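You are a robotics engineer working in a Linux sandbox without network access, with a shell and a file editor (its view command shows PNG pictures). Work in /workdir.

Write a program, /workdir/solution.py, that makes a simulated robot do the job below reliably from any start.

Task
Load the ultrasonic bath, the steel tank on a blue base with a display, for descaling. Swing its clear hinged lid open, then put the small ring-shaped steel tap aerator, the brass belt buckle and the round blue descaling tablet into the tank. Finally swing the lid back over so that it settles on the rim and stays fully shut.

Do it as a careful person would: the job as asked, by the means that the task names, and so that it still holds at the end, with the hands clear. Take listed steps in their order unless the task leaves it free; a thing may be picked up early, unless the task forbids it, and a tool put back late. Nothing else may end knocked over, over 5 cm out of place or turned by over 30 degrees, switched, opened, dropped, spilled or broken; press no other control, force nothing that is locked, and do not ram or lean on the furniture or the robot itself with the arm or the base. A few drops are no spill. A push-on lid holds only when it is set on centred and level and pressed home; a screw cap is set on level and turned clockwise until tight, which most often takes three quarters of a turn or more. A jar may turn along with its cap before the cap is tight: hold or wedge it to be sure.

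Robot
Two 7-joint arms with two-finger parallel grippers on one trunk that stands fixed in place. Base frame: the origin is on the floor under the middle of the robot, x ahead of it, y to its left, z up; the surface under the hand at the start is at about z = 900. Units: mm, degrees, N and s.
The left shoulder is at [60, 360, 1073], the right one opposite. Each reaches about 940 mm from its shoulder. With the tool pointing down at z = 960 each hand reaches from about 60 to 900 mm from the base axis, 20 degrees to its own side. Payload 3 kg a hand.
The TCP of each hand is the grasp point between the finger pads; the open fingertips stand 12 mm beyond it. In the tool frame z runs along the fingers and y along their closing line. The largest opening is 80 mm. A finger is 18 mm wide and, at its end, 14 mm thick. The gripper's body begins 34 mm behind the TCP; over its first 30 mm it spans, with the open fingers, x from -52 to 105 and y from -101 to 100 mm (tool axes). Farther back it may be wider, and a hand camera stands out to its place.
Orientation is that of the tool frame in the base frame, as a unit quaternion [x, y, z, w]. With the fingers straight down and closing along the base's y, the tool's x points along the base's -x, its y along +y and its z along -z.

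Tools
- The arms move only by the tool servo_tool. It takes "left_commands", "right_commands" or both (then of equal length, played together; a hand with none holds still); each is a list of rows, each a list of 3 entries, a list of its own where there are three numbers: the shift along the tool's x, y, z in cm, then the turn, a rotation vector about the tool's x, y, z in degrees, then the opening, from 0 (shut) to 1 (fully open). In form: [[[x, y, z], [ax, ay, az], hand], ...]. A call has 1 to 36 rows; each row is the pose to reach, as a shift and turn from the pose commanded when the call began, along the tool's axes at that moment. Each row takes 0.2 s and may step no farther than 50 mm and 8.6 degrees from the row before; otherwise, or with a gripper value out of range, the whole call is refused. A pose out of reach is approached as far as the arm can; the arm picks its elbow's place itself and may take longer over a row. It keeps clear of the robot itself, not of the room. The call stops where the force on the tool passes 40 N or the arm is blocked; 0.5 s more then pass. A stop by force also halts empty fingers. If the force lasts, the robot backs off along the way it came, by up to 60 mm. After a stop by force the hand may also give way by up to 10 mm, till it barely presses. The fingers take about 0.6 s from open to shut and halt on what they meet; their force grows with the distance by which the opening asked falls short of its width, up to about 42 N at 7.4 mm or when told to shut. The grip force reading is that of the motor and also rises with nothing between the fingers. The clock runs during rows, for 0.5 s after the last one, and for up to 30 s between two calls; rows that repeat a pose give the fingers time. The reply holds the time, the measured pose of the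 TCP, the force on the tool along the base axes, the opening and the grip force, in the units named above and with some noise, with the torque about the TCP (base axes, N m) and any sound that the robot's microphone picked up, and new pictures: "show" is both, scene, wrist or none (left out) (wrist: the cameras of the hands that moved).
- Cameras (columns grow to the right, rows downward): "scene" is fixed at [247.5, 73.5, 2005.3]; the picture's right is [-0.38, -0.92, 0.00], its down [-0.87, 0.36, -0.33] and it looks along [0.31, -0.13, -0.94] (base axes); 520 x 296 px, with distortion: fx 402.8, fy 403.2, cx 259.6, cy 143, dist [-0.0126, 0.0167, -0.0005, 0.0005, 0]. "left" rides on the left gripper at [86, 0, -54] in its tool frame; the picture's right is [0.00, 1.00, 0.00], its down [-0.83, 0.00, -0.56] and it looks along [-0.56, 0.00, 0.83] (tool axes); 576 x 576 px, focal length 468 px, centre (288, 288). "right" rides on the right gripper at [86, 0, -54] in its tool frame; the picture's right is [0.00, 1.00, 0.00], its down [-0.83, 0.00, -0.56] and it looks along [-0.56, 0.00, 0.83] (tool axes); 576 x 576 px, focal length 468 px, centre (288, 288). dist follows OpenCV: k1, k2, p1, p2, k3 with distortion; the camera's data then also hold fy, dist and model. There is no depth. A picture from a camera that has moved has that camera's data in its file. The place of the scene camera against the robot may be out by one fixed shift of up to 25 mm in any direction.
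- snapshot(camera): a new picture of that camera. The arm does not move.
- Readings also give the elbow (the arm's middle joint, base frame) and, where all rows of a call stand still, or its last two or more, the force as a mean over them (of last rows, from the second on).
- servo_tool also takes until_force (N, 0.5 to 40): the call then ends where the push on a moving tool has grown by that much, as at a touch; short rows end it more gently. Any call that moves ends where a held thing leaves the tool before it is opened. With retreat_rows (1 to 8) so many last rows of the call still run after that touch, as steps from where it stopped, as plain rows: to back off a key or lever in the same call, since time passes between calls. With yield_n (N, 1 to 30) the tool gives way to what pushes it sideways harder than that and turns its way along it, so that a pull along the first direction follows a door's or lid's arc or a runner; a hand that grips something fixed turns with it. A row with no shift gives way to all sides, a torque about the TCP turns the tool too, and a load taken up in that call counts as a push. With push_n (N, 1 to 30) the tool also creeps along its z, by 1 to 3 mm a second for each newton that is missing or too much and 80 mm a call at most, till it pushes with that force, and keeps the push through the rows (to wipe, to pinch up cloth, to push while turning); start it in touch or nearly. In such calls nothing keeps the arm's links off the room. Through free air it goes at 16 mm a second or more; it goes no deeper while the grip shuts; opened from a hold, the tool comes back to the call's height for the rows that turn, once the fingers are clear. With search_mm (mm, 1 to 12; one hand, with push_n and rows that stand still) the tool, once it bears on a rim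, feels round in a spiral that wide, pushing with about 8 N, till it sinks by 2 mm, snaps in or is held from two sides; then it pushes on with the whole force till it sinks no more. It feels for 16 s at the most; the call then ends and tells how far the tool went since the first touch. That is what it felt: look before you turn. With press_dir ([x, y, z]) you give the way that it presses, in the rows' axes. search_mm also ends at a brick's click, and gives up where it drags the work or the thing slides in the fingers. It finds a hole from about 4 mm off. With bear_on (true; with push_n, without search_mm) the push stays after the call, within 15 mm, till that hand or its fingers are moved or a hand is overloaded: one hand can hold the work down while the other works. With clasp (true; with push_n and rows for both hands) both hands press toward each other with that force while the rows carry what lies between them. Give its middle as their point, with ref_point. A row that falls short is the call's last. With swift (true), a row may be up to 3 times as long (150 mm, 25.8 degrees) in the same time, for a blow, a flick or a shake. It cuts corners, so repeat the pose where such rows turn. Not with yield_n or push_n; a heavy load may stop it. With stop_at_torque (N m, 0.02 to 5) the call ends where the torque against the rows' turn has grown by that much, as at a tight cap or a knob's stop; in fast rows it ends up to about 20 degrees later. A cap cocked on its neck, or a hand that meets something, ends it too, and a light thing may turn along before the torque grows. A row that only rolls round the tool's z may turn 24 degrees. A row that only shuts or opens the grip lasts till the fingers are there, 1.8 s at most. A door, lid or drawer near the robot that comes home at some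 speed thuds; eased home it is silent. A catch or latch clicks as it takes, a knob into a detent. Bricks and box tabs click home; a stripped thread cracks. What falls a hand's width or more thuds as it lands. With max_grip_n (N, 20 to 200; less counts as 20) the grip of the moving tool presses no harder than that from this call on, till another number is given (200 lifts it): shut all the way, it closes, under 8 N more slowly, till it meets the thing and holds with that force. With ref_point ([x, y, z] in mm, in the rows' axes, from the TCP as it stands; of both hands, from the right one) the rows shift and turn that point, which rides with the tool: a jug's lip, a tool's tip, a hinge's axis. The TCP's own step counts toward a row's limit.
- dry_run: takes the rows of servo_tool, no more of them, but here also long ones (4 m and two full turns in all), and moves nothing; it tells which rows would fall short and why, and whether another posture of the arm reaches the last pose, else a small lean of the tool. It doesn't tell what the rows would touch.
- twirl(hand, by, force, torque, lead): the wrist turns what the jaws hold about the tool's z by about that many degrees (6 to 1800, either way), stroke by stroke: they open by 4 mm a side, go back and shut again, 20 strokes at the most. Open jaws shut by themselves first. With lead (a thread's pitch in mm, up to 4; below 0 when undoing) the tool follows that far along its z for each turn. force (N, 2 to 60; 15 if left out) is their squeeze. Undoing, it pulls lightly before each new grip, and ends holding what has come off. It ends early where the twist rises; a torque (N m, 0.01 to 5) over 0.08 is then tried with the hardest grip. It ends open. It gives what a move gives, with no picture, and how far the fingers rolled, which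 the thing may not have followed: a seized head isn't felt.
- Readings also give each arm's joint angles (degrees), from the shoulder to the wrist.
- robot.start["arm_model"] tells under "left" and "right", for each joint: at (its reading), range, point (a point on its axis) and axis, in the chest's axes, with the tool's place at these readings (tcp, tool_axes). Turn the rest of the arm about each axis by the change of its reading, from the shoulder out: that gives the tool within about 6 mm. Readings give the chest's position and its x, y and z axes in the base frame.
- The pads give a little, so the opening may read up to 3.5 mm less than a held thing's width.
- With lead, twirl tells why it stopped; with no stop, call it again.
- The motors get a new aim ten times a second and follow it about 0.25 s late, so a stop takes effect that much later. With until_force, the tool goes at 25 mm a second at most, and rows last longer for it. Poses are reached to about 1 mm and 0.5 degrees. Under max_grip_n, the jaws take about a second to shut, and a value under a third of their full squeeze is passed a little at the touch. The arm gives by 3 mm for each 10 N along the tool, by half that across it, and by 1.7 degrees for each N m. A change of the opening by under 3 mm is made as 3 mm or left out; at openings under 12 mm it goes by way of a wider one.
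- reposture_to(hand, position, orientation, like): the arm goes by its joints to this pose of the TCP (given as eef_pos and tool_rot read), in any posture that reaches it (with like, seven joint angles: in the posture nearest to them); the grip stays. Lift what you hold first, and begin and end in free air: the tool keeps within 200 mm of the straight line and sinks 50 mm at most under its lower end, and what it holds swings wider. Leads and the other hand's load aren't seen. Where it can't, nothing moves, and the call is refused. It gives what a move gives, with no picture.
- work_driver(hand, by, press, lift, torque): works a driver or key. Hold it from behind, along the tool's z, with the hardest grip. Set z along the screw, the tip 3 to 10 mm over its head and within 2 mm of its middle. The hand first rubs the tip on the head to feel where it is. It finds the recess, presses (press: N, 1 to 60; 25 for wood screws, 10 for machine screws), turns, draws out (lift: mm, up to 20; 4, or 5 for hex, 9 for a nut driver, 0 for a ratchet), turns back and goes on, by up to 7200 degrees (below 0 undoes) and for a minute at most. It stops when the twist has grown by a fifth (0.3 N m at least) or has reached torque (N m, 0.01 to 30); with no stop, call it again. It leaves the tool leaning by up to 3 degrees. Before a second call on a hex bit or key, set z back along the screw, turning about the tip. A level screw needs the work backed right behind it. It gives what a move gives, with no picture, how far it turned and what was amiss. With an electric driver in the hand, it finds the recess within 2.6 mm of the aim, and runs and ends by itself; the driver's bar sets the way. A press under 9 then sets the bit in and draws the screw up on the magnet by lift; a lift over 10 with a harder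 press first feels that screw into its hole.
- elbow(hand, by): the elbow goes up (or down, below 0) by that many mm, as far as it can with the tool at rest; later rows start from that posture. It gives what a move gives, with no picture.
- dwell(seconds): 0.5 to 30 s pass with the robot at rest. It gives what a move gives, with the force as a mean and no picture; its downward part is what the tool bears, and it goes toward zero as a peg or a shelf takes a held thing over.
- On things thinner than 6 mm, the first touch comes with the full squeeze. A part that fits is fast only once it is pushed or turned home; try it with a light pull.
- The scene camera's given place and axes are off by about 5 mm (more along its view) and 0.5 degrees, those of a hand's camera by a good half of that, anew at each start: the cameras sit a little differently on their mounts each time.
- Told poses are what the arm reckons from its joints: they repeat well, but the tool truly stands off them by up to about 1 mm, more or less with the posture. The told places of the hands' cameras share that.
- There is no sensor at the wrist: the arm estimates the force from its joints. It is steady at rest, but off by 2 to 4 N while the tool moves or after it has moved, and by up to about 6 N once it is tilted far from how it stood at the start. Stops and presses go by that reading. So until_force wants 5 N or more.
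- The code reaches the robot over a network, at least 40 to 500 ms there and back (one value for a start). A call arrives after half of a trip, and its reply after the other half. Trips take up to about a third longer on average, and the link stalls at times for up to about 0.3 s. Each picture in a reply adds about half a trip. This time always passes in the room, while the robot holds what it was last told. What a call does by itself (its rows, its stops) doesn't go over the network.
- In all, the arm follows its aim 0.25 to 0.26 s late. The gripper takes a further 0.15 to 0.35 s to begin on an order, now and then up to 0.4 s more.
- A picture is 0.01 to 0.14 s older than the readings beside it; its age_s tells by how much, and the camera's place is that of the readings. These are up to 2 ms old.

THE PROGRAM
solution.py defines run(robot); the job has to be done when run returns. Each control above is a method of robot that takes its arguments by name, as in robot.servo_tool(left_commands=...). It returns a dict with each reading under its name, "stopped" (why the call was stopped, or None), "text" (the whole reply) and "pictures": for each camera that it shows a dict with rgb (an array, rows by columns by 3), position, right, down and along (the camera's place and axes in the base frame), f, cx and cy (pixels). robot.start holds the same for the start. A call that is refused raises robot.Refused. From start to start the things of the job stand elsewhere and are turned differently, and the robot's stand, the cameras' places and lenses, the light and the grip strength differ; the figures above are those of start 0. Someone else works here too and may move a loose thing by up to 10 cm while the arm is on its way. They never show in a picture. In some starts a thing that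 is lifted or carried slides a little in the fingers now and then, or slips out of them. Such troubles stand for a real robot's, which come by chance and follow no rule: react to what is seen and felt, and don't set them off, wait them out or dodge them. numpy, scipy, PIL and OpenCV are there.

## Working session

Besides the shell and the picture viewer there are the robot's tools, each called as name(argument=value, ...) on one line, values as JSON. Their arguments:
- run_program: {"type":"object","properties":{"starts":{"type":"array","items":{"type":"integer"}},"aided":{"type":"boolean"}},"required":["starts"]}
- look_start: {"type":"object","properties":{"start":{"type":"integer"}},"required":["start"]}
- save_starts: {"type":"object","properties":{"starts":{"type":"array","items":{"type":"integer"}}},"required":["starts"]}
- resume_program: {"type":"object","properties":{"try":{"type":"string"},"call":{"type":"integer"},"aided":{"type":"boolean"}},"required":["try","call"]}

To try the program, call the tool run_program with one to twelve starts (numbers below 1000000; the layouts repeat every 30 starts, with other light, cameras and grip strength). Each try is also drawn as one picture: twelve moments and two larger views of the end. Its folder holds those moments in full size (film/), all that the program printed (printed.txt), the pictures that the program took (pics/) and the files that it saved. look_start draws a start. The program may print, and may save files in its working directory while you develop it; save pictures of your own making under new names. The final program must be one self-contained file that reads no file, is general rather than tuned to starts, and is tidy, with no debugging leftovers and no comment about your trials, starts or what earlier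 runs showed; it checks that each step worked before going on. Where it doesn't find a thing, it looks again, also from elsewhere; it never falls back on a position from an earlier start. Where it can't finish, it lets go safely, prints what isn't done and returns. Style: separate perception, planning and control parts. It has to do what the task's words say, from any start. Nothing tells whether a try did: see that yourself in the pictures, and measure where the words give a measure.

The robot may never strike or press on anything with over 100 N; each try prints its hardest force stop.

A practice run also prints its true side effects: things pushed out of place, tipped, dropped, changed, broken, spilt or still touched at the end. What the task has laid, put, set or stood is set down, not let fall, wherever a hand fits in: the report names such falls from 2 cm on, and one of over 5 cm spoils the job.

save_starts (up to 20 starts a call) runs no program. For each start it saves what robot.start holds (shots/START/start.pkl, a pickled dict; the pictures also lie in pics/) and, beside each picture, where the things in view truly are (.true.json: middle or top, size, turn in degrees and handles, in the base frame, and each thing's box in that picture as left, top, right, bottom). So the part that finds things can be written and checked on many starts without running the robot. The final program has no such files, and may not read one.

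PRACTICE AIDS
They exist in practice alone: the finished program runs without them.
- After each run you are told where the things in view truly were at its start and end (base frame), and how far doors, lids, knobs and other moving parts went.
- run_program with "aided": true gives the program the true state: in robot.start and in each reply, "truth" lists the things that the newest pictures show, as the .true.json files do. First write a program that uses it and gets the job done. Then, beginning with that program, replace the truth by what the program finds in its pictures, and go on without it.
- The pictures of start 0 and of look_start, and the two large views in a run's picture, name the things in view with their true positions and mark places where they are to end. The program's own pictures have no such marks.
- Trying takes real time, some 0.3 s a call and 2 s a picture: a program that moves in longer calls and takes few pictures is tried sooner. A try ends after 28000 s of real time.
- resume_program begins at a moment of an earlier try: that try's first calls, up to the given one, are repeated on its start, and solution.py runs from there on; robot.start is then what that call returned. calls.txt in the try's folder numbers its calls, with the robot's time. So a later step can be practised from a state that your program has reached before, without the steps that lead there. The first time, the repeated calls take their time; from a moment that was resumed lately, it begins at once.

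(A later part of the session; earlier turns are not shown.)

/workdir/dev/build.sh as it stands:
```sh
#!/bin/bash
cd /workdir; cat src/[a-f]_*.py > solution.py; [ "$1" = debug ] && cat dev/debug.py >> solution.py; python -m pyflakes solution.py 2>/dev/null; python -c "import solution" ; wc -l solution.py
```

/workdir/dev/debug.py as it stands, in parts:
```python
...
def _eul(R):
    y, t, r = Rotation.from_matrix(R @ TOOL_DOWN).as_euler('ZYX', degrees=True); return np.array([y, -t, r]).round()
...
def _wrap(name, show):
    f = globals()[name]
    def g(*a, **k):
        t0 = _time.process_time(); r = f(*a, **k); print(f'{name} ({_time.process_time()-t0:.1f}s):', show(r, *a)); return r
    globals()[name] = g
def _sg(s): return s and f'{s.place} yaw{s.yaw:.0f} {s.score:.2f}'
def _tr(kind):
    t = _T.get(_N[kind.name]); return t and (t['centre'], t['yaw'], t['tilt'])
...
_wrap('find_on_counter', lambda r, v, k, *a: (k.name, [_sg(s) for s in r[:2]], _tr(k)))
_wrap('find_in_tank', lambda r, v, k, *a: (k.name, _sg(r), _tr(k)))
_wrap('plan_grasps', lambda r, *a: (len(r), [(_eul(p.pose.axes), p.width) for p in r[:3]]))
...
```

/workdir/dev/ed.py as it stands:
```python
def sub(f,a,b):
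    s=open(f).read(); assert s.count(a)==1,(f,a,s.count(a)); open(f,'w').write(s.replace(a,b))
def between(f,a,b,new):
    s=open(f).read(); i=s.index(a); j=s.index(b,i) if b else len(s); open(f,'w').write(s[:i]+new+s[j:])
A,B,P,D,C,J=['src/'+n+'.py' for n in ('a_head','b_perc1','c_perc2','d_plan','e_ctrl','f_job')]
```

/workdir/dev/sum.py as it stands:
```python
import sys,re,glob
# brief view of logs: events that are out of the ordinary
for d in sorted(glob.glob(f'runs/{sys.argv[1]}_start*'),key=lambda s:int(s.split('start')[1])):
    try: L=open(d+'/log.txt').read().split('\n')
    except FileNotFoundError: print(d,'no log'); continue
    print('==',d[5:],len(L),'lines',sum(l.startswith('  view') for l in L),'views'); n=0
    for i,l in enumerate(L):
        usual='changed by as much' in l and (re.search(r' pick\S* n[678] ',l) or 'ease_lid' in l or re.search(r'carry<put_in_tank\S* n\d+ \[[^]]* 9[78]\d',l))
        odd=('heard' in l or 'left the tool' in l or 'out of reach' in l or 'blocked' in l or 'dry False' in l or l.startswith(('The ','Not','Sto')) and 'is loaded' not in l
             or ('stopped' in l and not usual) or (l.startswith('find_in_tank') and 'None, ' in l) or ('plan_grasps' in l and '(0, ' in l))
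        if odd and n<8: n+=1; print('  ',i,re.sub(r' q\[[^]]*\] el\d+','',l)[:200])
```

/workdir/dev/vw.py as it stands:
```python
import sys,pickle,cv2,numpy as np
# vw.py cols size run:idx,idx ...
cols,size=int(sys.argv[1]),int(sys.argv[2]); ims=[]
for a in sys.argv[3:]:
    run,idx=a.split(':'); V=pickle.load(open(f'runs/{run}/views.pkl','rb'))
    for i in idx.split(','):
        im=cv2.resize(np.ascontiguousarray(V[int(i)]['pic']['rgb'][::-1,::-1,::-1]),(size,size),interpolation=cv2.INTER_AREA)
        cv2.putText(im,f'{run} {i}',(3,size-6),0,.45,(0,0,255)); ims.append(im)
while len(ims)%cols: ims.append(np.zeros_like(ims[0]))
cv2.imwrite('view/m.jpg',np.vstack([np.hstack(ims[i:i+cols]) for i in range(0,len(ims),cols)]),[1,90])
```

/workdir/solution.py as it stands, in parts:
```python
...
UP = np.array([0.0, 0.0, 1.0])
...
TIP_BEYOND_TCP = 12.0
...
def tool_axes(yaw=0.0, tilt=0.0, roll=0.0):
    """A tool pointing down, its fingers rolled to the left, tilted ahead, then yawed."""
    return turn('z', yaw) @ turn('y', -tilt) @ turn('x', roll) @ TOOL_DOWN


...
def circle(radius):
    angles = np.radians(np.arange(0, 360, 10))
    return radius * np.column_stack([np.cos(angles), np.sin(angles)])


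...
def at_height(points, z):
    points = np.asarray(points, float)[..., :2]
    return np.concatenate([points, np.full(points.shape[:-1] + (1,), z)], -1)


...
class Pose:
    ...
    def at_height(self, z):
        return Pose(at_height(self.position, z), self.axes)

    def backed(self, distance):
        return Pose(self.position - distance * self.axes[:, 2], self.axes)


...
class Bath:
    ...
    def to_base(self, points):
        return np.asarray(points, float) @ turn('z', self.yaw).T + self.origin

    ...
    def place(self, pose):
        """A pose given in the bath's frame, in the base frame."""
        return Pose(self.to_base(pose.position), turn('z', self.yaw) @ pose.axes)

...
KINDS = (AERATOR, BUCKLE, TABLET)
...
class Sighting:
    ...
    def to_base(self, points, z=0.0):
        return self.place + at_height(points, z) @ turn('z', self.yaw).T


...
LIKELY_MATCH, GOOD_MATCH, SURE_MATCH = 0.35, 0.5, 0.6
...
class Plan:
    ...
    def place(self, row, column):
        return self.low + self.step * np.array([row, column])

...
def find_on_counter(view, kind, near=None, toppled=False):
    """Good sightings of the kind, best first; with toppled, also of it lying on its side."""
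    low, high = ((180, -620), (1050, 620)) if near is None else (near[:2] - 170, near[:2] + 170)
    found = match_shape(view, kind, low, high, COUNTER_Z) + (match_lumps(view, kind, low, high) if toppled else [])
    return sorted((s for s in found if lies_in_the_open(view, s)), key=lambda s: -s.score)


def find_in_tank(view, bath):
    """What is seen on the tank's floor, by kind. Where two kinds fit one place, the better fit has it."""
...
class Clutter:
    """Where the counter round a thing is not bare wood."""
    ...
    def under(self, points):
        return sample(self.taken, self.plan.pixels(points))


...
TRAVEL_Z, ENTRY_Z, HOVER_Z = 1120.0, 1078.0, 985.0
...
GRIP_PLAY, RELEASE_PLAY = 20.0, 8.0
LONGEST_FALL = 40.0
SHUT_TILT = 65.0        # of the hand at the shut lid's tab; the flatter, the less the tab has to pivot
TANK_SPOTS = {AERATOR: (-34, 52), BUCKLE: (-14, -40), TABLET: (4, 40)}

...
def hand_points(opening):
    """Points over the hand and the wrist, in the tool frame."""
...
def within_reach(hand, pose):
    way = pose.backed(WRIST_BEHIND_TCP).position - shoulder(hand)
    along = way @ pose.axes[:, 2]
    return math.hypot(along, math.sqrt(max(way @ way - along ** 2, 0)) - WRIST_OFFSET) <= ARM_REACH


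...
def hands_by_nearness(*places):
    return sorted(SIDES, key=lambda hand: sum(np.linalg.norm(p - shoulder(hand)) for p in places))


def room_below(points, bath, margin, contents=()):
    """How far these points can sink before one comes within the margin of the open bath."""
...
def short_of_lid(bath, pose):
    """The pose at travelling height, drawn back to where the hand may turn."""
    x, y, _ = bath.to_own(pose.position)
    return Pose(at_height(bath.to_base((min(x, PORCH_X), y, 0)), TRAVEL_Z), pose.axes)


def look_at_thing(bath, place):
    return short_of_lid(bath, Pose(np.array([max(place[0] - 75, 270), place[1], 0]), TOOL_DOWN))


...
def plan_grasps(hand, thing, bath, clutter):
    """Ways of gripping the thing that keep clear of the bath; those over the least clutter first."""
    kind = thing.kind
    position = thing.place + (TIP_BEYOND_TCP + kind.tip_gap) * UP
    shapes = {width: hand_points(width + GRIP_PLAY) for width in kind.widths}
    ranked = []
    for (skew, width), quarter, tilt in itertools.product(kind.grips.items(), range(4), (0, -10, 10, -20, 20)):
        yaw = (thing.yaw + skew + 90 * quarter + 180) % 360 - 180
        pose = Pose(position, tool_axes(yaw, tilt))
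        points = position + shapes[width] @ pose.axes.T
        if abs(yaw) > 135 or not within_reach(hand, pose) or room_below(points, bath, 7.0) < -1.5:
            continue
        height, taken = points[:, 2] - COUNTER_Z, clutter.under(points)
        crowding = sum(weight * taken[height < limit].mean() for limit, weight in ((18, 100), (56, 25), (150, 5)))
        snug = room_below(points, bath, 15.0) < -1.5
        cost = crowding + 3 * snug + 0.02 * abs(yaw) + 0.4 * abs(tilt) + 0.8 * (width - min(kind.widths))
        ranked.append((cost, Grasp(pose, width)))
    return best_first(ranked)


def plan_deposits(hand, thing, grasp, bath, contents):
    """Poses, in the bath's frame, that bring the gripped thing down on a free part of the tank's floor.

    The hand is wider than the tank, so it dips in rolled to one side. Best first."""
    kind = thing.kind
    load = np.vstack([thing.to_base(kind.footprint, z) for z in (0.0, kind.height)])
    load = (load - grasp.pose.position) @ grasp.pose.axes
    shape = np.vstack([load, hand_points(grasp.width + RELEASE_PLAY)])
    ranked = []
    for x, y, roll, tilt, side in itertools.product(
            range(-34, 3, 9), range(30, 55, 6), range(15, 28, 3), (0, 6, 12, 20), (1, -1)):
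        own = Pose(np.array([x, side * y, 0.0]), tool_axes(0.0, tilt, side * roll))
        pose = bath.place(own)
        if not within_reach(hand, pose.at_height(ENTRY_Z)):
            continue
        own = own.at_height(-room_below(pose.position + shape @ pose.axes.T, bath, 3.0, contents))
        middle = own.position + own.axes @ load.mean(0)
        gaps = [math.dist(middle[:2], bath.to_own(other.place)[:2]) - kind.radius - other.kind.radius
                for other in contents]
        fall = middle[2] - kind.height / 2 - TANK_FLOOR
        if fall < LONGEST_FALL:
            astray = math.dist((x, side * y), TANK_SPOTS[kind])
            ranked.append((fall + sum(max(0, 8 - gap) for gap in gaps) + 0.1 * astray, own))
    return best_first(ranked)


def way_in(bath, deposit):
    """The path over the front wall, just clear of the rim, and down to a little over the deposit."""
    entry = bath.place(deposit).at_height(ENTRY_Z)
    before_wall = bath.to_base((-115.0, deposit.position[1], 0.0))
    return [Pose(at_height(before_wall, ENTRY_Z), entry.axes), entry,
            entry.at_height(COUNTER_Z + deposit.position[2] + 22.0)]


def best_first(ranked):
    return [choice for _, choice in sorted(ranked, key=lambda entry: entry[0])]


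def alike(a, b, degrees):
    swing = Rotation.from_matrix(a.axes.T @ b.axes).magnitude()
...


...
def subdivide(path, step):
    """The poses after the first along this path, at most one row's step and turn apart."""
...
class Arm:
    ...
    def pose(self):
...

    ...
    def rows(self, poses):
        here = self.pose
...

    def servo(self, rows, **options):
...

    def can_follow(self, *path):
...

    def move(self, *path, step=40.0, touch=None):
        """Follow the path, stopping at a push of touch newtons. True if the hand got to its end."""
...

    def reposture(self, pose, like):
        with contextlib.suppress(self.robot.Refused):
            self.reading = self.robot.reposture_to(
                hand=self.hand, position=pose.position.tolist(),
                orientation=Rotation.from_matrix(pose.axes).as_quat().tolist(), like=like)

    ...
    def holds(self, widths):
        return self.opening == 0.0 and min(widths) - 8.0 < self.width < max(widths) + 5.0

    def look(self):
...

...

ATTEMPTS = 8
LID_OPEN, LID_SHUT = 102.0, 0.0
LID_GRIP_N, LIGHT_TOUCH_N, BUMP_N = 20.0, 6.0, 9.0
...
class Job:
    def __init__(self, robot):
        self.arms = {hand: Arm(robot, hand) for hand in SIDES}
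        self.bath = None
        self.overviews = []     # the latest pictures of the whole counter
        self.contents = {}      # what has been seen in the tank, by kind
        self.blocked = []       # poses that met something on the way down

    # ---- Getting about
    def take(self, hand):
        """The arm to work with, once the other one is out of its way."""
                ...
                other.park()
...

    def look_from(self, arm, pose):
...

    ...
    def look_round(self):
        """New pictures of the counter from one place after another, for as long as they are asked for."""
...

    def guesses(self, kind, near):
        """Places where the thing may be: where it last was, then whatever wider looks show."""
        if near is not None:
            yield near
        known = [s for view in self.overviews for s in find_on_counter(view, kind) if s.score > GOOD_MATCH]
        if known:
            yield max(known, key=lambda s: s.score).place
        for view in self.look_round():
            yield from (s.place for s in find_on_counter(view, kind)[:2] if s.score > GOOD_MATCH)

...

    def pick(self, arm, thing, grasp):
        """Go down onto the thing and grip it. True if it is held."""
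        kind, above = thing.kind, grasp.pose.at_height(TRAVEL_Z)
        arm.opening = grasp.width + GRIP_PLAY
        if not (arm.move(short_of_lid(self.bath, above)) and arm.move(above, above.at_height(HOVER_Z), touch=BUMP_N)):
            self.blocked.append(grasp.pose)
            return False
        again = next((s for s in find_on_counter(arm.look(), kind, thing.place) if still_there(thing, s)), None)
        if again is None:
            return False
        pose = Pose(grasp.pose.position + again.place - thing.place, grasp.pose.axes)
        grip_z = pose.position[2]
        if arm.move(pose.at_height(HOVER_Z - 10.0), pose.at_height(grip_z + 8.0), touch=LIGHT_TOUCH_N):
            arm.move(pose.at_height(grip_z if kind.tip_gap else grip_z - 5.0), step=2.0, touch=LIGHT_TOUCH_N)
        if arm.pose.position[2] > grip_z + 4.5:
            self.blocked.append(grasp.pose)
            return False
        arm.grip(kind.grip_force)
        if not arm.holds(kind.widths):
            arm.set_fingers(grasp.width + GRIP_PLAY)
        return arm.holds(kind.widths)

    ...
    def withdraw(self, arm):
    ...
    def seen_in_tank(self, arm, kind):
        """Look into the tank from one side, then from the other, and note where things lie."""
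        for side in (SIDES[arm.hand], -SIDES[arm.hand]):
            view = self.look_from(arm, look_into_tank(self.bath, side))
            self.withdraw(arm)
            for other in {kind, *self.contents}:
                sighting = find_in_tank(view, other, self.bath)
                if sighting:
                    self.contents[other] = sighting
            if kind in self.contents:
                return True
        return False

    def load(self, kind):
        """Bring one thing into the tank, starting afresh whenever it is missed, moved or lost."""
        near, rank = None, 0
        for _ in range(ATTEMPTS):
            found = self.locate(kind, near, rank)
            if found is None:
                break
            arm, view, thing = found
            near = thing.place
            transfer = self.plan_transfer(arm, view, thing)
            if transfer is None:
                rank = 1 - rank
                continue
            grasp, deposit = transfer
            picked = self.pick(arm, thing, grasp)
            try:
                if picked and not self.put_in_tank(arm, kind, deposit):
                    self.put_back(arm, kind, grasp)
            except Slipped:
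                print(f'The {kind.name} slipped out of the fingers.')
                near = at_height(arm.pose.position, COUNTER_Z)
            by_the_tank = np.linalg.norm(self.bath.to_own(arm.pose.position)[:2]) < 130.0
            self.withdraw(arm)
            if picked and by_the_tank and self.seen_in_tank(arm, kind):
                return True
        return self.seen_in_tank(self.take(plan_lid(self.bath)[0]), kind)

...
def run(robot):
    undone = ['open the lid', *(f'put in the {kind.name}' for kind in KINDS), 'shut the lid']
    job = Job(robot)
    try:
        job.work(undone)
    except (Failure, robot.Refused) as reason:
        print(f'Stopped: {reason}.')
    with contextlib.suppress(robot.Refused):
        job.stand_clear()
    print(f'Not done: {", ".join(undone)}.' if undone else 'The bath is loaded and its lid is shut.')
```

```bash
cd /workdir && cat > dev/e7.py <<'EOF'
import sys; sys.path.insert(0,'dev')
from ed import *
sub(P,'"""Good sightings of the kind, best first; with toppled, also of it lying on its side."""','"""Sightings of the kind, best first; with toppled, also of it lying on its side."""')
sub(D,'LONGEST_FALL = 40.0\n','LONGEST_FALL = 40.0\nDRAG_LENGTH = 55.0\n')
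sub(D,'def plan_deposits(','''def plan_drags(hand, thing, bath, clutter):
    """Strokes of the shut fingertips on the thing's top that draw it onto bare counter; best first."""
    top = thing.place + (TIP_BEYOND_TCP + thing.kind.height) * UP
    shape, ranked = hand_points(0.0), []
    for shift in at_height(circle(DRAG_LENGTH)[::2], 0.0):
        track = np.vstack([thing.to_base(thing.kind.footprint) + share * shift for share in (0.3, 0.6, 1.0)])
        surroundings = thing.to_base(circle(thing.kind.radius + 15.0)) + shift
        crowding = 100 * clutter.under(track).mean() + 50 * clutter.under(surroundings).mean()
        if room_below(track, bath, 0.0) < 0.0 or crowding > 60.0:
            continue
        for yaw, tilt in itertools.product(range(-90, 91, 30), (0, -15, 15)):
            stroke = [Pose(place, tool_axes(yaw, tilt)) for place in (top, top + shift)]
            if all(within_reach(hand, p) and room_below(p.position + shape @ p.axes.T, bath, 7.0) > 0 for p in stroke):
                ranked.append((crowding + 0.02 * abs(yaw) + 0.4 * abs(tilt), stroke))
    return best_first(ranked)


def plan_deposits(''')
sub(C,'''    def reposture(self''','''    def stroke(self, shift, push):
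        """Move by this shift, pressing lightly on what the fingertips touch."""
        here = self.pose
        self.servo(self.rows(subdivide([here, Pose(here.position + shift, here.axes)], 4.0)), push_n=push)

    def reposture(self''')
sub(C,'min(widths) - 8.0','min(widths) - 10.0')
sub(J,'ATTEMPTS = 8','ATTEMPTS = 10')
sub(J,'''        self.blocked = []       # poses that met something on the way down
''','''        self.handled = set()    # the kinds that the fingers have been at, and so may have toppled
        self.blocked = []       # poses that met something on the way down
''')
between(J,'    def guesses(self','    def pick(self','''    def find(self, view, kind, near=None):
        return find_on_counter(view, kind, near, toppled=kind in self.handled)

    def guesses(self, kind, near):
        """Places where the thing may be: where it last was, then whatever wider looks show."""
        if near is not None:
            yield near
        known = [s for view in self.overviews for s in self.find(view, kind)]
        if known:
            yield max(known, key=lambda s: s.score).place
        for view in self.look_round():
            yield from (s.place for s in self.find(view, kind)[:2])

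    def locate(self, kind, near, rank):
        """The arm that is to fetch the thing, its sighting from close by and the clutter round it; or None."""
        for guess in self.guesses(kind, near):
            for _ in range(3):
                arm = self.take(hands_by_nearness(guess, self.bath.origin)[rank])
                view = self.look_from(arm, look_at_thing(self.bath, guess))
                thing = next(iter(self.find(view, kind, guess)), None)
                if thing is None:
                    break
                if np.linalg.norm(thing.place - guess) < 40.0:
                    if thing.score >= SURE_MATCH:
                        return arm, thing, Clutter(view, thing)
                    break
                guess = thing.place
        return None

    def untried(self, pose):
        return not any(alike(pose, other, 35.0) for other in self.blocked)

    def hemmed_in(self, thing):
        return sum(math.dist(pose.position[:2], thing.place[:2]) < 15.0 for pose in self.blocked) >= 2

    def plan_transfer(self, arm, thing, grasps):
        """One of the grasps and a deposit that the arm can reach; or None."""
        grasp = next((g for g in grasps[:15] if arm.can_follow(g.pose.at_height(TRAVEL_Z), g.pose)), None)
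        if grasp is None:
            return None
        deposits = plan_deposits(arm.hand, thing, grasp, self.bath, list(self.contents.values()))
        for deposit in [d for d in deposits if self.untried(self.bath.place(d))][:60:3]:
            if arm.can_follow(*way_in(self.bath, deposit), self.bath.place(deposit)):
                return grasp, deposit
        return None

    def hover_over(self, arm, pose):
        above = pose.at_height(TRAVEL_Z)
        return arm.move(short_of_lid(self.bath, above)) and arm.move(above, pose.at_height(HOVER_Z), touch=BUMP_N)

    def drag_clear(self, arm, thing, clutter):
        """Draw the thing out of a spot where the fingers don't fit round it. False if this arm can't."""
        strokes = plan_drags(arm.hand, thing, self.bath, clutter)[:10]
        start, end = next((s for s in strokes if arm.can_follow(s[0].at_height(TRAVEL_Z), *s)), (None, None))
        if start is None:
            return False
        arm.opening = 0.0
        if self.hover_over(arm, start) and arm.move(start.backed(10.0), touch=LIGHT_TOUCH_N):
            arm.move(start.backed(-5.0), step=2.0, touch=LIGHT_TOUCH_N)
            arm.stroke(end.position - start.position, LIGHT_TOUCH_N)
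        self.withdraw(arm)
        return True

''')
sub(J,'''        kind, above = thing.kind, grasp.pose.at_height(TRAVEL_Z)
''','''        kind = thing.kind
''')
sub(J,'''        if not (arm.move(short_of_lid(self.bath, above)) and arm.move(above, above.at_height(HOVER_Z), touch=BUMP_N)):
''','''        if not self.hover_over(arm, grasp.pose):
''')
sub(J,'find_on_counter(arm.look(), kind, thing.place)','self.find(arm.look(), kind, thing.place)')
sub(J,'''        grip_z = pose.position[2]
''','''        grip_z = pose.position[2]
        self.handled.add(kind)
''')
between(J,'''            for other in {kind, *self.contents}:''','''            if kind in self.contents''','''            seen = find_in_tank(view, self.bath)
            self.contents.update({other: seen[other] for other in seen if other is kind or other in self.contents})
''')
between(J,'''            arm, view, thing = found''','''            if transfer is None:''','''            arm, thing, clutter = found
            near = thing.place
            grasps = [g for g in plan_grasps(arm.hand, thing, self.bath, clutter) if self.untried(g.pose)]
            if (not grasps or self.hemmed_in(thing)) and self.drag_clear(arm, thing, clutter):
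                continue
            transfer = self.plan_transfer(arm, thing, grasps)
''')
sub(J,'''f'Not done: {", ".join(undone)}.' if undone''','''f'Not done, or not seen to be: {", ".join(undone)}.' if undone''')
sub('dev/debug.py',"_wrap('find_in_tank', lambda r, v, k, *a: (k.name, _sg(r), _tr(k)))","_wrap('find_in_tank', lambda r, *a: [(k.name[:3], _sg(r.get(k)), _tr(k)) for k in KINDS if k in r or (_tr(k) and _tr(k)[0][2] > 940)])\n_wrap('plan_drags', lambda r, *a: (len(r), r and (r[0][1].position - r[0][0].position, _eul(r[0][0].axes))))")
EOF
python dev/e7.py && dev/build.sh debug && cat dev/drop.py >> solution.py && sed -i "s/or ('plan_grasps' in l and '(0, ' in l))/or ('plan_grasps' in l and '(0, ' in l) or 'plan_drags' in l or l.startswith('DROP'))/; s/(l.startswith('find_in_tank') and 'None, ' in l)/(l.startswith('find_in_tank') and \"', None, \" in l)/" dev/sum.py; sed -i 's/_print(.DROP./print("DROP"/' dev/drop.py; dev/build.sh debug && cat dev/drop.py >> solution.py; tail -20 solution.py
```

```text
1218 solution.py
1218 solution.py
    try: _run(robot)
    finally: _pk.dump(_VIEWS, open('views.pkl', 'wb')); open('log.txt', 'w').write('\n'.join(_LOG))

# ---------------- forced drops
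_carry = Job.carry; _dropped = set()
def _cd(self, arm, kind, *path, **o):
    if kind not in _dropped:
        _dropped.add(kind)
        rng = np.random.default_rng(int(abs(sum(arm.joints)) * 1000))
        poses = subdivide([arm.pose, *path], 30.0)
        k = int(rng.integers(min(4, len(poses) - 1), len(poses)))
        rows = arm.rows(poses[:k + 1])
        rows[-1][2] = (arm.width + 8) / 80
        arm.opening = arm.width + 8
        arm.servo(rows + [rows[-1]])
        print("DROP", kind.name, arm.pose.position)
        arm.grip(30)
        raise Slipped
    return _carry(self, arm, kind, *path, **o)
Job.carry = _cd
```

run_program(starts=[38,39,40,45,46], aided=true)

```text
start 38: the program ran to its end; ended at 370 s after 163 calls; force stops 0; side effects: none; picture: runs/017_start38/film.png
truly, at the start (base frame, mm): ultrasonic bath lid middle [695.0, 30.0, 1041.0], turned to -0.0 degrees (shut 0.0, open 105.0); tap aerator middle [616.0, 229.0, 908.0], turned -5.0 degrees; ultrasonic bath top [700.0, 30.0, 954.0], turned -90.0 degrees; brass belt buckle middle [505.0, 201.0, 904.0], turned 8.0 degrees; descaling tablet middle [288.0, -91.0, 908.0], turned 107.0 degrees; tea towel holder bottom arm middle [856.0, 116.0, 1557.0], turned to 8.0 degrees (shut 0.0, open 80.0); crank washer crank middle [840.0, 399.0, 1057.0], turned to 0.0 degrees (shut 0.0, open 360.0)
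truly, at the end (base frame, mm): ultrasonic bath lid middle [691.0, 28.0, 1041.0], turned to -0.0 degrees (shut 0.0, open 105.0); tap aerator middle [672.0, 83.0, 962.0], turned 85.0 degrees; ultrasonic bath top [696.0, 27.0, 954.0], turned -91.0 degrees; brass belt buckle middle [678.0, -21.0, 958.0], turned 88.0 degrees; descaling tablet middle [698.0, 60.0, 962.0], turned 33.0 degrees; battery tester button middle [526.0, -384.0, 927.0], slid to -0.0 (shut 0.0, open 3.0); sponge middle [500.0, 300.0, 916.0]; wind-up torch crank middle [518.0, -608.0, 966.0], turned to 0.0 degrees (shut 0.0, open 360.0); battery tester middle [560.0, -410.0, 919.0], turned -90.0 degrees; battery charger refresh button middle [525.0, -250.0, 925.0], slid to -0.0 (shut 0.0, open 3.0); wind-up torch switch switch middle [559.0, -551.0, 941.0], turned to -0.0 degrees (shut 0.0, open 20.0); wind-up torch middle [551.0, -585.0, 920.0], turned -104.0 degrees; battery charger middle [580.0, -250.0, 918.0], turned -90.0 degrees; yellow sponge middle [640.0, 510.0, 916.0]
truly, parts that move: ultrasonic bath lid turns from 0 (shut) to 105 (open) degrees: -0 at the start, -0 to 102.3 on the way, -0 at the end; tea towel holder bottom arm turns from 0 (shut) to 80 (open) degrees: 8 at the start, 8 to 8 on the way, 8 at the end; crank washer crank turns from 0 (shut) to 360 (open) degrees: 0 at the start, 0 to 0 on the way, 0 at the end; battery charger refresh button slides from 0 (shut) to 3 (open) mm: -0 at the start, -0 to -0 on the way, -0 at the end; ultrasonic bath start button slides from 0 (shut) to 3 (open) mm: -0 at the start, -0 to -0 on the way, -0 at the end; battery tester button slides from 0 (shut) to 3 (open) mm: -0 at the start, -0 to -0 on the way, -0 at the end; ultrasonic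 bath time button slides from 0 (shut) to 3 (open) mm: -0 at the start, -0 to -0 on the way, -0 at the end; left top drawer slides from 0 (shut) to 380 (open) mm: 0 at the start, 0 to 0 on the way, 0 at the end
The tap aerator slipped out of the fingers.
The belt buckle slipped out of the fingers.
The descaling tablet slipped out of the fingers.
The bath is loaded and its lid is shut.

start 39: the program ran to its end; ended at 450 s after 200 calls; force stops 0; side effects: tap aerator was dropped, not set down; tap aerator was let fall 21 cm into its place; picture: runs/017_start39/film.png
truly, at the start (base frame, mm): ultrasonic bath lid middle [695.0, 30.0, 1041.0], turned to -0.0 degrees (shut 0.0, open 105.0); tap aerator middle [484.0, 227.0, 908.0], turned 72.0 degrees; ultrasonic bath top [700.0, 30.0, 954.0], turned -90.0 degrees; brass belt buckle middle [515.0, 103.0, 904.0], turned -118.0 degrees; descaling tablet middle [437.0, -193.0, 908.0], turned 52.0 degrees; battery charger refresh button middle [525.0, -250.0, 925.0], slid to -0.0 (shut 0.0, open 3.0)
truly, at the end (base frame, mm): ultrasonic bath lid middle [695.0, 24.0, 1041.0], turned to -0.0 degrees (shut 0.0, open 105.0); tap aerator middle [575.0, -40.0, 911.0], turned 93.0 degrees; ultrasonic bath top [700.0, 24.0, 954.0], turned -90.0 degrees; brass belt buckle middle [682.0, -25.0, 958.0], turned -90.0 degrees; descaling tablet middle [702.0, 79.0, 962.0], turned -76.0 degrees; battery tester button middle [526.0, -384.0, 927.0], slid to -0.0 (shut 0.0, open 3.0); nail brush middle [460.0, 510.0, 917.0], turned -75.0 degrees; sponge middle [500.0, 300.0, 916.0]; wind-up torch crank middle [517.0, -608.0, 966.0], turned to 0.0 degrees (shut 0.0, open 360.0); battery tester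 middle [560.0, -410.0, 919.0], turned -90.0 degrees; battery charger refresh button middle [525.0, -250.0, 925.0], slid to -0.0 (shut 0.0, open 3.0); wind-up torch switch switch middle [559.0, -551.0, 941.0], turned to -0.0 degrees (shut 0.0, open 20.0); wind-up torch middle [551.0, -585.0, 920.0], turned -104.0 degrees; battery charger middle [580.0, -250.0, 918.0], turned -90.0 degrees; yellow sponge middle [640.0, 510.0, 916.0]
truly, parts that move: ultrasonic bath lid turns from 0 (shut) to 105 (open) degrees: -0 at the start, -0 to 101.7 on the way, -0 at the end; battery charger refresh button slides from 0 (shut) to 3 (open) mm: -0 at the start, -0 to -0 on the way, -0 at the end; battery tester button slides from 0 (shut) to 3 (open) mm: -0 at the start, -0 to -0 on the way, -0 at the end; wind-up torch crank turns from 0 (shut) to 360 (open) degrees: 0 at the start, 0 to 0 on the way, 0 at the end; wind-up torch switch switch turns from 0 (shut) to 20 (open) degrees: -0 at the start, -0 to -0 on the way, -0 at the end; ultrasonic bath time button slides from 0 (shut) to 3 (open) mm: -0 at the start, -0 to -0 on the way, -0 at the end; ultrasonic bath start button slides from 0 (shut) to 3 (open) mm: -0 at the start, -0 to -0 on the way, -0 at the end; left top drawer slides from 0 (shut) to 380 (open) mm: 0 at the start, 0 to 0 on the way, 0 at the end
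The tap aerator slipped out of the fingers.
The belt buckle slipped out of the fingers.
The descaling tablet slipped out of the fingers.
Not done, or not seen to be: put in the tap aerator.

start 40: the program ran to its end; ended at 479 s after 220 calls; force stops 0; side effects: descaling tablet was dropped, not set down; descaling tablet was let fall 18 cm into its place; picture: runs/017_start40/film.png
truly, at the start (base frame, mm): ultrasonic bath lid middle [695.0, -20.0, 1041.0], turned to -0.0 degrees (shut 0.0, open 105.0); tap aerator middle [416.0, 170.0, 908.0], turned 135.0 degrees; ultrasonic bath top [700.0, -20.0, 954.0], turned -90.0 degrees; brass belt buckle middle [311.0, -137.0, 904.0], turned -90.0 degrees; descaling tablet middle [476.0, -290.0, 908.0], turned -82.0 degrees
truly, at the end (base frame, mm): ultrasonic bath lid middle [689.0, -22.0, 1041.0], turned to -0.0 degrees (shut 0.0, open 105.0); tap aerator middle [668.0, 32.0, 962.0], turned 167.0 degrees; ultrasonic bath top [694.0, -22.0, 954.0], turned -90.0 degrees; brass belt buckle middle [677.0, -68.0, 958.0], turned -1.0 degrees; descaling tablet middle [513.0, -118.0, 924.0], turned -81.0 degrees; nail brush middle [460.0, 460.0, 917.0], turned -75.0 degrees; battery tester button middle [526.0, -434.0, 927.0], slid to -0.0 (shut 0.0, open 3.0); battery charger refresh button middle [525.0, -300.0, 925.0], slid to -0.0 (shut 0.0, open 3.0); battery tester middle [560.0, -460.0, 919.0], turned -90.0 degrees; sponge middle [500.0, 250.0, 916.0]; battery charger middle [580.0, -300.0, 918.0], turned -90.0 degrees; wind-up torch crank middle [518.0, -658.0, 966.0], turned to 0.0 degrees (shut 0.0, open 360.0); wind-up torch switch switch middle [559.0, -601.0, 941.0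], turned to -0.0 degrees (shut 0.0, open 20.0); yellow sponge middle [640.0, 460.0, 916.0]; wind-up torch middle [551.0, -635.0, 920.0], turned -104.0 degrees
truly, parts that move: ultrasonic bath lid turns from 0 (shut) to 105 (open) degrees: -0 at the start, -0 to 102.2 on the way, -0 at the end; battery charger refresh button slides from 0 (shut) to 3 (open) mm: -0 at the start, -0 to -0 on the way, -0 at the end; ultrasonic bath start button slides from 0 (shut) to 3 (open) mm: -0 at the start, -0 to -0 on the way, -0 at the end; ultrasonic bath time button slides from 0 (shut) to 3 (open) mm: -0 at the start, -0 to -0 on the way, -0 at the end; left top drawer slides from 0 (shut) to 380 (open) mm: 0 at the start, 0 to 0 on the way, 0 at the end; crank washer crank turns from 0 (shut) to 360 (open) degrees: 0 at the start, 0 to 0 on the way, 0 at the end; battery tester button slides from 0 (shut) to 3 (open) mm: -0 at the start, -0 to -0 on the way, -0 at the end; wind-up torch crank turns from 0 (shut) to 360 (open) degrees: 0 at the start, 0 to 0 on the way, 0 at the end
The tap aerator slipped out of the fingers.
The belt buckle slipped out of the fingers.
The descaling tablet slipped out of the fingers.
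Not done, or not seen to be: put in the descaling tablet.

start 45: the program ran to its end; ended at 321 s after 156 calls; force stops 0; side effects: none; picture: runs/017_start45/film.png
truly, at the start (base frame, mm): ultrasonic bath lid middle [745.0, 30.0, 1041.0], turned to -0.0 degrees (shut 0.0, open 105.0); tap aerator middle [537.0, 154.0, 908.0], turned -166.0 degrees; ultrasonic bath top [750.0, 30.0, 954.0], turned -90.0 degrees; brass belt buckle middle [685.0, 211.0, 904.0], turned -57.0 degrees; descaling tablet middle [472.0, -306.0, 908.0], turned -131.0 degrees
truly, at the end (base frame, mm): ultrasonic bath lid middle [744.0, 29.0, 1041.0], turned to -0.0 degrees (shut 0.0, open 105.0); tap aerator middle [723.0, 84.0, 962.0], turned -158.0 degrees; brass belt buckle middle [733.0, -2.0, 958.0], turned 31.0 degrees; descaling tablet middle [751.0, 62.0, 962.0], turned -130.0 degrees; nail brush middle [510.0, 510.0, 917.0], turned -75.0 degrees; battery tester button middle [576.0, -384.0, 927.0], slid to -0.0 (shut 0.0, open 3.0); sponge middle [550.0, 300.0, 916.0]; wind-up torch crank middle [568.0, -608.0, 966.0], turned to 0.0 degrees (shut 0.0, open 360.0); battery tester middle [610.0, -410.0, 919.0], turned -90.0 degrees; battery charger refresh button middle [575.0, -250.0, 925.0], slid to -0.0 (shut 0.0, open 3.0); wind-up torch switch switch middle [609.0, -551.0, 941.0], turned to -0.0 degrees (shut 0.0, open 20.0); wind-up torch middle [601.0, -585.0, 920.0], turned -104.0 degrees; battery charger middle [630.0, -250.0, 918.0], turned -90.0 degrees
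truly, parts that move: ultrasonic bath lid turns from 0 (shut) to 105 (open) degrees: -0 at the start, -0 to 102.4 on the way, -0 at the end; battery charger refresh button slides from 0 (shut) to 3 (open) mm: -0 at the start, -0 to -0 on the way, -0 at the end; battery tester button slides from 0 (shut) to 3 (open) mm: -0 at the start, -0 to -0 on the way, -0 at the end; wind-up torch crank turns from 0 (shut) to 360 (open) degrees: 0 at the start, 0 to 0 on the way, 0 at the end; wind-up torch switch switch turns from 0 (shut) to 20 (open) degrees: -0 at the start, -0 to -0 on the way, -0 at the end; ultrasonic bath time button slides from 0 (shut) to 3 (open) mm: -0 at the start, -0 to -0 on the way, -0 at the end; ultrasonic bath start button slides from 0 (shut) to 3 (open) mm: -0 at the start, -0 to -0 on the way, -0 at the end
The tap aerator slipped out of the fingers.
The belt buckle slipped out of the fingers.
The descaling tablet slipped out of the fingers.
The bath is loaded and its lid is shut.

start 46: the program ran to its end; ended at 345 s after 150 calls; force stops 0; side effects: none; picture: runs/017_start46/film.png
truly, at the start (base frame, mm): ultrasonic bath lid middle [745.0, 80.0, 1041.0], turned to -0.0 degrees (shut 0.0, open 105.0); tap aerator middle [621.0, 242.0, 908.0], turned 40.0 degrees; ultrasonic bath top [750.0, 80.0, 954.0], turned -90.0 degrees; brass belt buckle middle [707.0, 283.0, 904.0], turned 136.0 degrees; descaling tablet middle [509.0, -188.0, 908.0], turned 4.0 degrees; battery charger refresh button middle [575.0, -200.0, 925.0], slid to -0.0 (shut 0.0, open 3.0)
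truly, at the end (base frame, mm): ultrasonic bath lid middle [739.0, 80.0, 1041.0], turned to -0.0 degrees (shut 0.0, open 105.0); tap aerator middle [720.0, 135.0, 962.0], turned 67.0 degrees; brass belt buckle middle [726.0, 33.0, 958.0], turned 179.0 degrees; descaling tablet middle [751.0, 115.0, 962.0], turned 5.0 degrees; wind-up torch crank middle [567.0, -558.0, 966.0], turned to 0.0 degrees (shut 0.0, open 360.0); sponge middle [550.0, 350.0, 916.0]; battery tester button middle [576.0, -334.0, 927.0], slid to -0.0 (shut 0.0, open 3.0); nail brush middle [510.0, 560.0, 917.0], turned -75.0 degrees; wind-up torch switch switch middle [609.0, -501.0, 941.0], turned to -0.0 degrees (shut 0.0, open 20.0); battery tester middle [610.0, -360.0, 919.0], turned -90.0 degrees; wind-up torch middle [601.0, -535.0, 920.0], turned -104.0 degrees; battery charger refresh button middle [575.0, -200.0, 925.0], slid to -0.0 (shut 0.0, open 3.0); yellow duster middle [387.0, 118.0, 901.0], its own corners [[256.0, 235.0, 901.0], [268.0, -4.0, 901.0], [510.0, 6.0, 901.0], [498.0, 245.0, 901.0]], 100% lying open
truly, parts that move: ultrasonic bath lid turns from 0 (shut) to 105 (open) degrees: -0 at the start, -0 to 102.3 on the way, -0 at the end; battery charger refresh button slides from 0 (shut) to 3 (open) mm: -0 at the start, -0 to -0 on the way, -0 at the end; battery tester button slides from 0 (shut) to 3 (open) mm: -0 at the start, -0 to -0 on the way, -0 at the end; wind-up torch switch switch turns from 0 (shut) to 20 (open) degrees: -0 at the start, -0 to -0 on the way, -0 at the end; ultrasonic bath time button slides from 0 (shut) to 3 (open) mm: -0 at the start, -0 to -0 on the way, -0 at the end; ultrasonic bath start button slides from 0 (shut) to 3 (open)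 mm: -0 at the start, -0 to -0 on the way, -0 at the end; crank washer crank turns from 0 (shut) to 360 (open) degrees: 0 at the start, 0 to 0 on the way, 0 at the end; wind-up torch crank turns from 0 (shut) to 360 (open) degrees: 0 at the start, 0 to 0 on the way, 0 at the end
The tap aerator slipped out of the fingers.
The belt buckle slipped out of the fingers.
The descaling tablet slipped out of the fingers.
The bath is loaded and its lid is shut.
```

```bash
cd /workdir && python dev/sum.py 017 | cut -c1-170; grep -n "find_on_counter.*aerator\|DROP\|view" runs/017_start39/log.txt | sed -n 8,40p | cut -c1-170
```

```text
== 017_start38 223 lines 33 views
   42   t64 l put_in_tank<load n6 [ 615.6  228.2 1050.9] [-90.   0.   0.] F[0.8, 1.2, -0.3] w31.3 ['heard: thud']
   43 DROP tap aerator [ 615.6  228.2 1050.9]
   45 The tap aerator slipped out of the fingers.
   93   t156 l put_in_tank<load n19 [ 532.3   58.4 1131.5] [-14.  -0.   0.] F[-1.3, 0.2, 1.1] w52.1 ['heard: thud']
   94 DROP belt buckle [ 532.3   58.4 1131.5]
   96 The belt buckle slipped out of the fingers.
   162   t260 r put_in_tank<load n7 [ 288.2  -90.1 1078.3] [90.  0. -0.] F[-1.1, -1.0, -1.0] w44.9 ['heard: thud']
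   163 DROP descaling tablet [ 288.2  -90.1 1078.3]
== 017_start39 280 lines 48 views
   42   t69 l put_in_tank<load n18 [ 520.5   90.3 1130. ] [-28.  -0.  -0.] F[-0.6, 0.5, -0.6] w29.8 ['heard: thud']
   43 DROP tap aerator [ 520.5   90.3 1130. ]
   45 The tap aerator slipped out of the fingers.
   134   t203 l put_in_tank<load n13 [ 533.7   29.4 1134.9] [-0.  0.  0.] F[-0.2, 1.4, -0.6] w52.2 ['heard: thud']
   135 DROP belt buckle [ 533.7   29.4 1134.9]
   137 The belt buckle slipped out of the fingers.
   151   t226 l pick<load n4 [536.3  20.1 927.9] [ 2. -0. -0.] F[0.1, -0.1, -0.4] w67.5 ["stopped in row 3 (left hand): the force on the tool changed by as much as was as
   158 plan_drags (0.2s): (16, (array([-9.6, 54.2,  0. ]), array([ 0., -0.,  0.])))
== 017_start40 308 lines 45 views
   44   t73 l put_in_tank<load n15 [ 471.9   80.5 1126. ] [-48.   0.  -0.] F[0.3, 0.9, -0.6] w31.3 ['heard: thud']
   45 DROP tap aerator [ 471.9   80.5 1126. ]
   47 The tap aerator slipped out of the fingers.
   98   t162 r put_in_tank<load n17 [ 449.7  -67.1 1129.1] [-35.  -0.   0.] F[-0.4, -0.8, 0.5] w55.8 ['heard: thud']
   99 DROP belt buckle [ 449.7  -67.1 1129.1]
   101 The belt buckle slipped out of the fingers.
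   150   t241 r put_in_tank<load n15 [ 512.3 -129.7 1129.6] [ 0. -0.  0.] F[-0.6, -0.4, 0.7] w44.7 ['heard: thud']
   151 DROP descaling tablet [ 512.3 -129.7 1129.6]
== 017_start45 214 lines 30 views
   46   t67 l put_in_tank<load n11 [ 555.7  104.3 1125.9] [-0. -0. -0.] F[-1.0, 1.6, -0.1] w29.8 ['heard: thud']
   47 DROP tap aerator [ 555.7  104.3 1125.9]
   49 The tap aerator slipped out of the fingers.
   98   t144 l put_in_tank<load n12 [ 648.8  151.  1124.6] [-40.  -0.  -0.] F[-0.3, 1.6, -0.1] w55.9 ['heard: thud']
   99 DROP belt buckle [ 648.8  151.  1124.6]
   101 The belt buckle slipped out of the fingers.
   154   t224 r put_in_tank<load n8 [ 471.6 -304.8 1098.3] [-0.  0. -0.] F[-0.1, 1.0, 0.8] w44.2 ['heard: thud']
   155 DROP descaling tablet [ 471.6 -304.8 1098.3]
== 017_start46 206 lines 28 views
   42   t68 l put_in_tank<load n14 [ 592.3  106.2 1132.6] [-5. -0.  0.] F[-0.6, -0.2, 1.3] w29.9 ['heard: thud']
   43 DROP tap aerator [ 592.3  106.2 1132.6]
   45 The tap aerator slipped out of the fingers.
   94   t156 l put_in_tank<load n10 [ 669.4  258.6 1121.4] [41. -0. -0.] F[0.2, 0.9, -0.7] w52.0 ['heard: thud']
   95 DROP belt buckle [ 669.4  258.6 1121.4]
   97 The belt buckle slipped out of the fingers.
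   146   t243 r put_in_tank<load n6 [ 509.3 -187.3 1050.4] [-0. -0.  0.] F[0.3, -0.7, 0.7] w44.5 ['heard: thud']
   147 DROP descaling tablet [ 509.3 -187.3 1050.4]
27:find_on_counter (0.5s): ('tap aerator', ['[484.  225.5 900. ] yaw0 0.84'], ([484.0, 227.0, 908.0], 72.0, 0))
28:find_on_counter (0.5s): ('tap aerator', [], ([484.0, 227.0, 908.0], 72.0, 0))
30:  view 6
31:find_on_counter (0.1s): ('tap aerator', ['[484.  226.5 900. ] yaw0 0.92'], ([484.0, 227.0, 908.0], 72.0, 0))
38:  view 7
39:find_on_counter (0.1s): ('tap aerator', ['[484.  226.5 900. ] yaw0 0.86', '[504.5 129.5 900. ] yaw0 0.59'], ([484.0, 227.0, 908.0], 72.0, 0))
44:DROP tap aerator [ 520.5   90.3 1130. ]
50:  view 8
51:find_on_counter (0.1s): ('tap aerator', [], ([576.0, -40.0, 911.0], 95.0, 90))
52:find_on_counter (0.8s): ('tap aerator', ['[484.  225.5 900. ] yaw0 0.84'], ([576.0, -40.0, 911.0], 95.0, 90))
53:find_on_counter (0.8s): ('tap aerator', [], ([576.0, -40.0, 911.0], 95.0, 90))
55:  view 9
56:find_on_counter (0.1s): ('tap aerator', [], ([576.0, -40.0, 911.0], 95.0, 90))
59:  view 10
60:find_on_counter (1.0s): ('tap aerator', [], ([576.0, -40.0, 911.0], 95.0, 90))
63:  view 11
64:find_on_counter (0.9s): ('tap aerator', [], ([576.0, -40.0, 911.0], 95.0, 90))
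66:  view 12
67:find_on_counter (1.0s): ('tap aerator', [], ([576.0, -40.0, 911.0], 95.0, 90))
69:  view 13
70:find_on_counter (0.9s): ('tap aerator', [], ([576.0, -40.0, 911.0], 95.0, 90))
72:  view 14
73:find_on_counter (0.9s): ('tap aerator', [], ([576.0, -40.0, 911.0], 95.0, 90))
75:  view 15
76:find_on_counter (0.9s): ('tap aerator', [], ([576.0, -40.0, 911.0], 95.0, 90))
79:  view 16
80:find_on_counter (0.8s): ('tap aerator', [], ([576.0, -40.0, 911.0], 95.0, 90))
82:  view 17
83:find_on_counter (0.8s): ('tap aerator', [], ([576.0, -40.0, 911.0], 95.0, 90))
85:  view 18
86:find_on_counter (0.7s): ('tap aerator', ['[ 573.  -557.5  900. ] yaw0 0.56'], ([576.0, -40.0, 911.0], 95.0, 90))
88:  view 19
89:find_on_counter (0.2s): ('tap aerator', ['[ 550.5 -630.   900. ] yaw0 0.50'], ([576.0, -40.0, 911.0], 95.0, 90))
```

```bash
cd /workdir && grep -n -B1 "find_on_counter.*tablet" runs/017_start40/log.txt | cut -c1-170 | sed -n 8,30p
```

```text
--
146-  view 20
147:find_on_counter (0.1s): ('descaling tablet', ['[ 476. -290.  900.] yaw0 0.92'], ([476.0, -290.0, 908.0], -82.0, 0))
--
158-  view 21
159:find_on_counter (0.1s): ('descaling tablet', ['[ 524.2 -118.7  900. ] yaw0 0.86'], ([513.0, -119.0, 924.0], -81.0, 0))
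--
166-  view 22
167:find_on_counter (0.1s): ('descaling tablet', ['[ 527.7 -124.2  900. ] yaw0 0.67'], ([513.0, -119.0, 924.0], -81.0, 0))
--
171-  view 23
172:find_on_counter (0.1s): ('descaling tablet', ['[ 523.7 -119.2  900. ] yaw0 0.88'], ([513.0, -119.0, 924.0], -81.0, 0))
--
179-  view 24
180:find_on_counter (0.1s): ('descaling tablet', ['[ 527.7 -123.7  900. ] yaw0 0.63'], ([513.0, -119.0, 924.0], -81.0, 0))
--
184-  view 25
185:find_on_counter (0.1s): ('descaling tablet', ['[ 523.7 -118.7  900. ] yaw0 0.89'], ([513.0, -119.0, 924.0], -81.0, 0))
--
192-  view 26
193:find_on_counter (0.1s): ('descaling tablet', ['[ 528.2 -119.2  900. ] yaw0 0.55'], ([513.0, -119.0, 924.0], -81.0, 0))
--
198-  view 27
```

```bash
cd /workdir && python dev/vw.py 3 480 017_start39:8,9,12 017_start40:21,22 017_start39:$(grep -B8 plan_drags runs/017_start39/log.txt | grep view | tail -1 | awk '{print $2}'); sed -n 140,180p runs/017_start39/log.txt | sed 's/ q\[[^]]*\] el[0-9]*//' | cut -c1-170
```

```text
  t209 l withdraw<load n3 [ 533.8   29.4 1119.9] [ 0. -0. -0.] F[0.7, 0.6, 0.0] w79.7 
  t210 l look_from<locate<load n3 [ 458.3   29.7 1119.7] [-0.  0.  0.] F[0.5, 0.1, 0.0] w79.7 
  view 29
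find_on_counter (0.5s): ('belt buckle', ['[535.7  19.4 900. ] yaw92 0.87', '[556.7  20.4 900. ] yaw93 0.52'], ([536.0, 20.0, 904.0], -88.0, 0))
plan_grasps (0.1s): (3, [(array([ 2., -0.,  0.]), 48.0), (array([ 2., 10., -0.]), 48.0), (array([ 2., 20.,  0.]), 48.0)])
  dry True [535.7  19.4 912. ] [ 2. -0.  0.]
plan_deposits (1.2s): (264, array([-16., -42.,  82.]))
  dry True [683.7 -13.2 982. ] [ -0.  -0. -21.]
  t215 l hover_over<pick<load n3 [ 536.3   19.2 1119.1] [ 2. -0.  0.] F[-0.2, 1.1, -1.5] w67.5 
  t221 l hover_over<pick<load n6 [535.9  19.2 985.1] [ 2.  0. -0.] F[0.2, 0.4, -0.8] w67.5 
  view 30
find_on_counter (0.4s): ('belt buckle', ['[536.2  20.4 900. ] yaw92 0.83', '[556.7  20.4 900. ] yaw93 0.51'], ([536.0, 20.0, 904.0], -88.0, 0))
  t226 l pick<load n4 [536.3  20.1 927.9] [ 2. -0. -0.] F[0.1, -0.1, -0.4] w67.5 ["stopped in row 3 (left hand): the force on the tool changed by as much as was asked; th
  t228 l withdraw<load n8 [ 535.6   20.3 1077.7] [ 2. -0.  0.] F[0.5, -0.6, -1.5] w67.5 
  t230 l withdraw<load n4 [ 536.8   20.3 1120.4] [ 0. -0. -0.] F[-0.9, 1.1, -0.8] w79.7 
  t231 l look_from<locate<load n3 [ 460.    19.2 1120.2] [-0.  0. -0.] F[-0.3, -0.4, -0.3] w79.7 
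  view 31
find_on_counter (0.4s): ('belt buckle', ['[536.2  19.9 900. ] yaw92 0.85', '[557.2  19.9 900. ] yaw92 0.52'], ([536.0, 20.0, 904.0], -88.0, 0))
plan_grasps (0.1s): (3, [(array([ 2., -0.,  0.]), 48.0), (array([ 2., 10., -0.]), 48.0), (array([ 2., 20.,  0.]), 48.0)])
plan_drags (0.2s): (16, (array([-9.6, 54.2,  0. ]), array([ 0., -0.,  0.])))
  dry True [526.6  74.1 922. ] [ 0. -0.  0.]
  t234 l hover_over<drag_clear<load n3 [ 537.    20.2 1119.4] [ 0. -0.  0.] F[0.0, -0.3, -0.4] w34.6 
  t241 l hover_over<drag_clear<load n6 [536.3  19.7 985.1] [ 0. -0.  0.] F[0.1, 0.2, 0.0] w0.0 
  t244 l drag_clear<load n3 [536.   20.6 931.9] [-0.  0. -0.] F[0.1, 0.8, 0.0] w0.0 
  t246 l drag_clear<load n9 [536.6  19.6 921. ] [-0.  0.  0.] F[-1.9, 1.5, 0.1] w0.0 ["stopped in row 9 (left hand): the force on the tool changed by as much as was asked
  t250 l stroke<drag_clear<load n14 [528.   72.8 920.1] [-0.  0.  0.] F[-0.3, -1.3, 5.8] w0.0 
  t252 l withdraw<drag_clear<load n8 [ 527.3   73.6 1075.8] [-0.  0.  0.] F[-0.4, 1.5, -1.5] w0.0 
  t254 l withdraw<drag_clear<load n4 [ 528.1   72.4 1119.9] [ 0. -0. -0.] F[-0.7, 0.4, -0.8] w79.7 
  t256 l look_from<locate<load n4 [ 460.5   20.2 1120. ] [-0.  0.  0.] F[-0.4, 0.6, -0.4] w79.7 
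  view 32
find_on_counter (0.5s): ('belt buckle', ['[527.7  69.4 900. ] yaw91 0.89'], ([528.0, 69.0, 904.0], -89.0, 0))
  t258 l look_from<locate<load n3 [ 453.2   69.9 1119.4] [ 0. -0. -0.] F[-1.2, -0.1, -1.3] w79.7 
  view 33
find_on_counter (0.4s): ('belt buckle', ['[527.7  68.9 900. ] yaw90 0.88'], ([528.0, 69.0, 904.0], -89.0, 0))
plan_grasps (0.1s): (3, [(array([ 0., -0.,  0.]), 48.0), (array([ 0., 10.,  0.]), 48.0), (array([ 0., 20.,  0.]), 48.0)])
  dry True [527.7  68.9 912. ] [ 0. -0.  0.]
plan_deposits (1.1s): (264, array([-16., -42.,  82.]))
  dry True [683.7 -13.2 982. ] [ -0.  -0. -21.]
  t262 l hover_over<pick<load n3 [ 528.    68.5 1119.7] [-0.  0.  0.] F[-0.5, -0.3, -0.3] w67.5 
  t269 l hover_over<pick<load n6 [527.1  68.6 985.5] [ 0. -0. -0.] F[-0.2, 1.2, -0.1] w67.5 
  view 34
```

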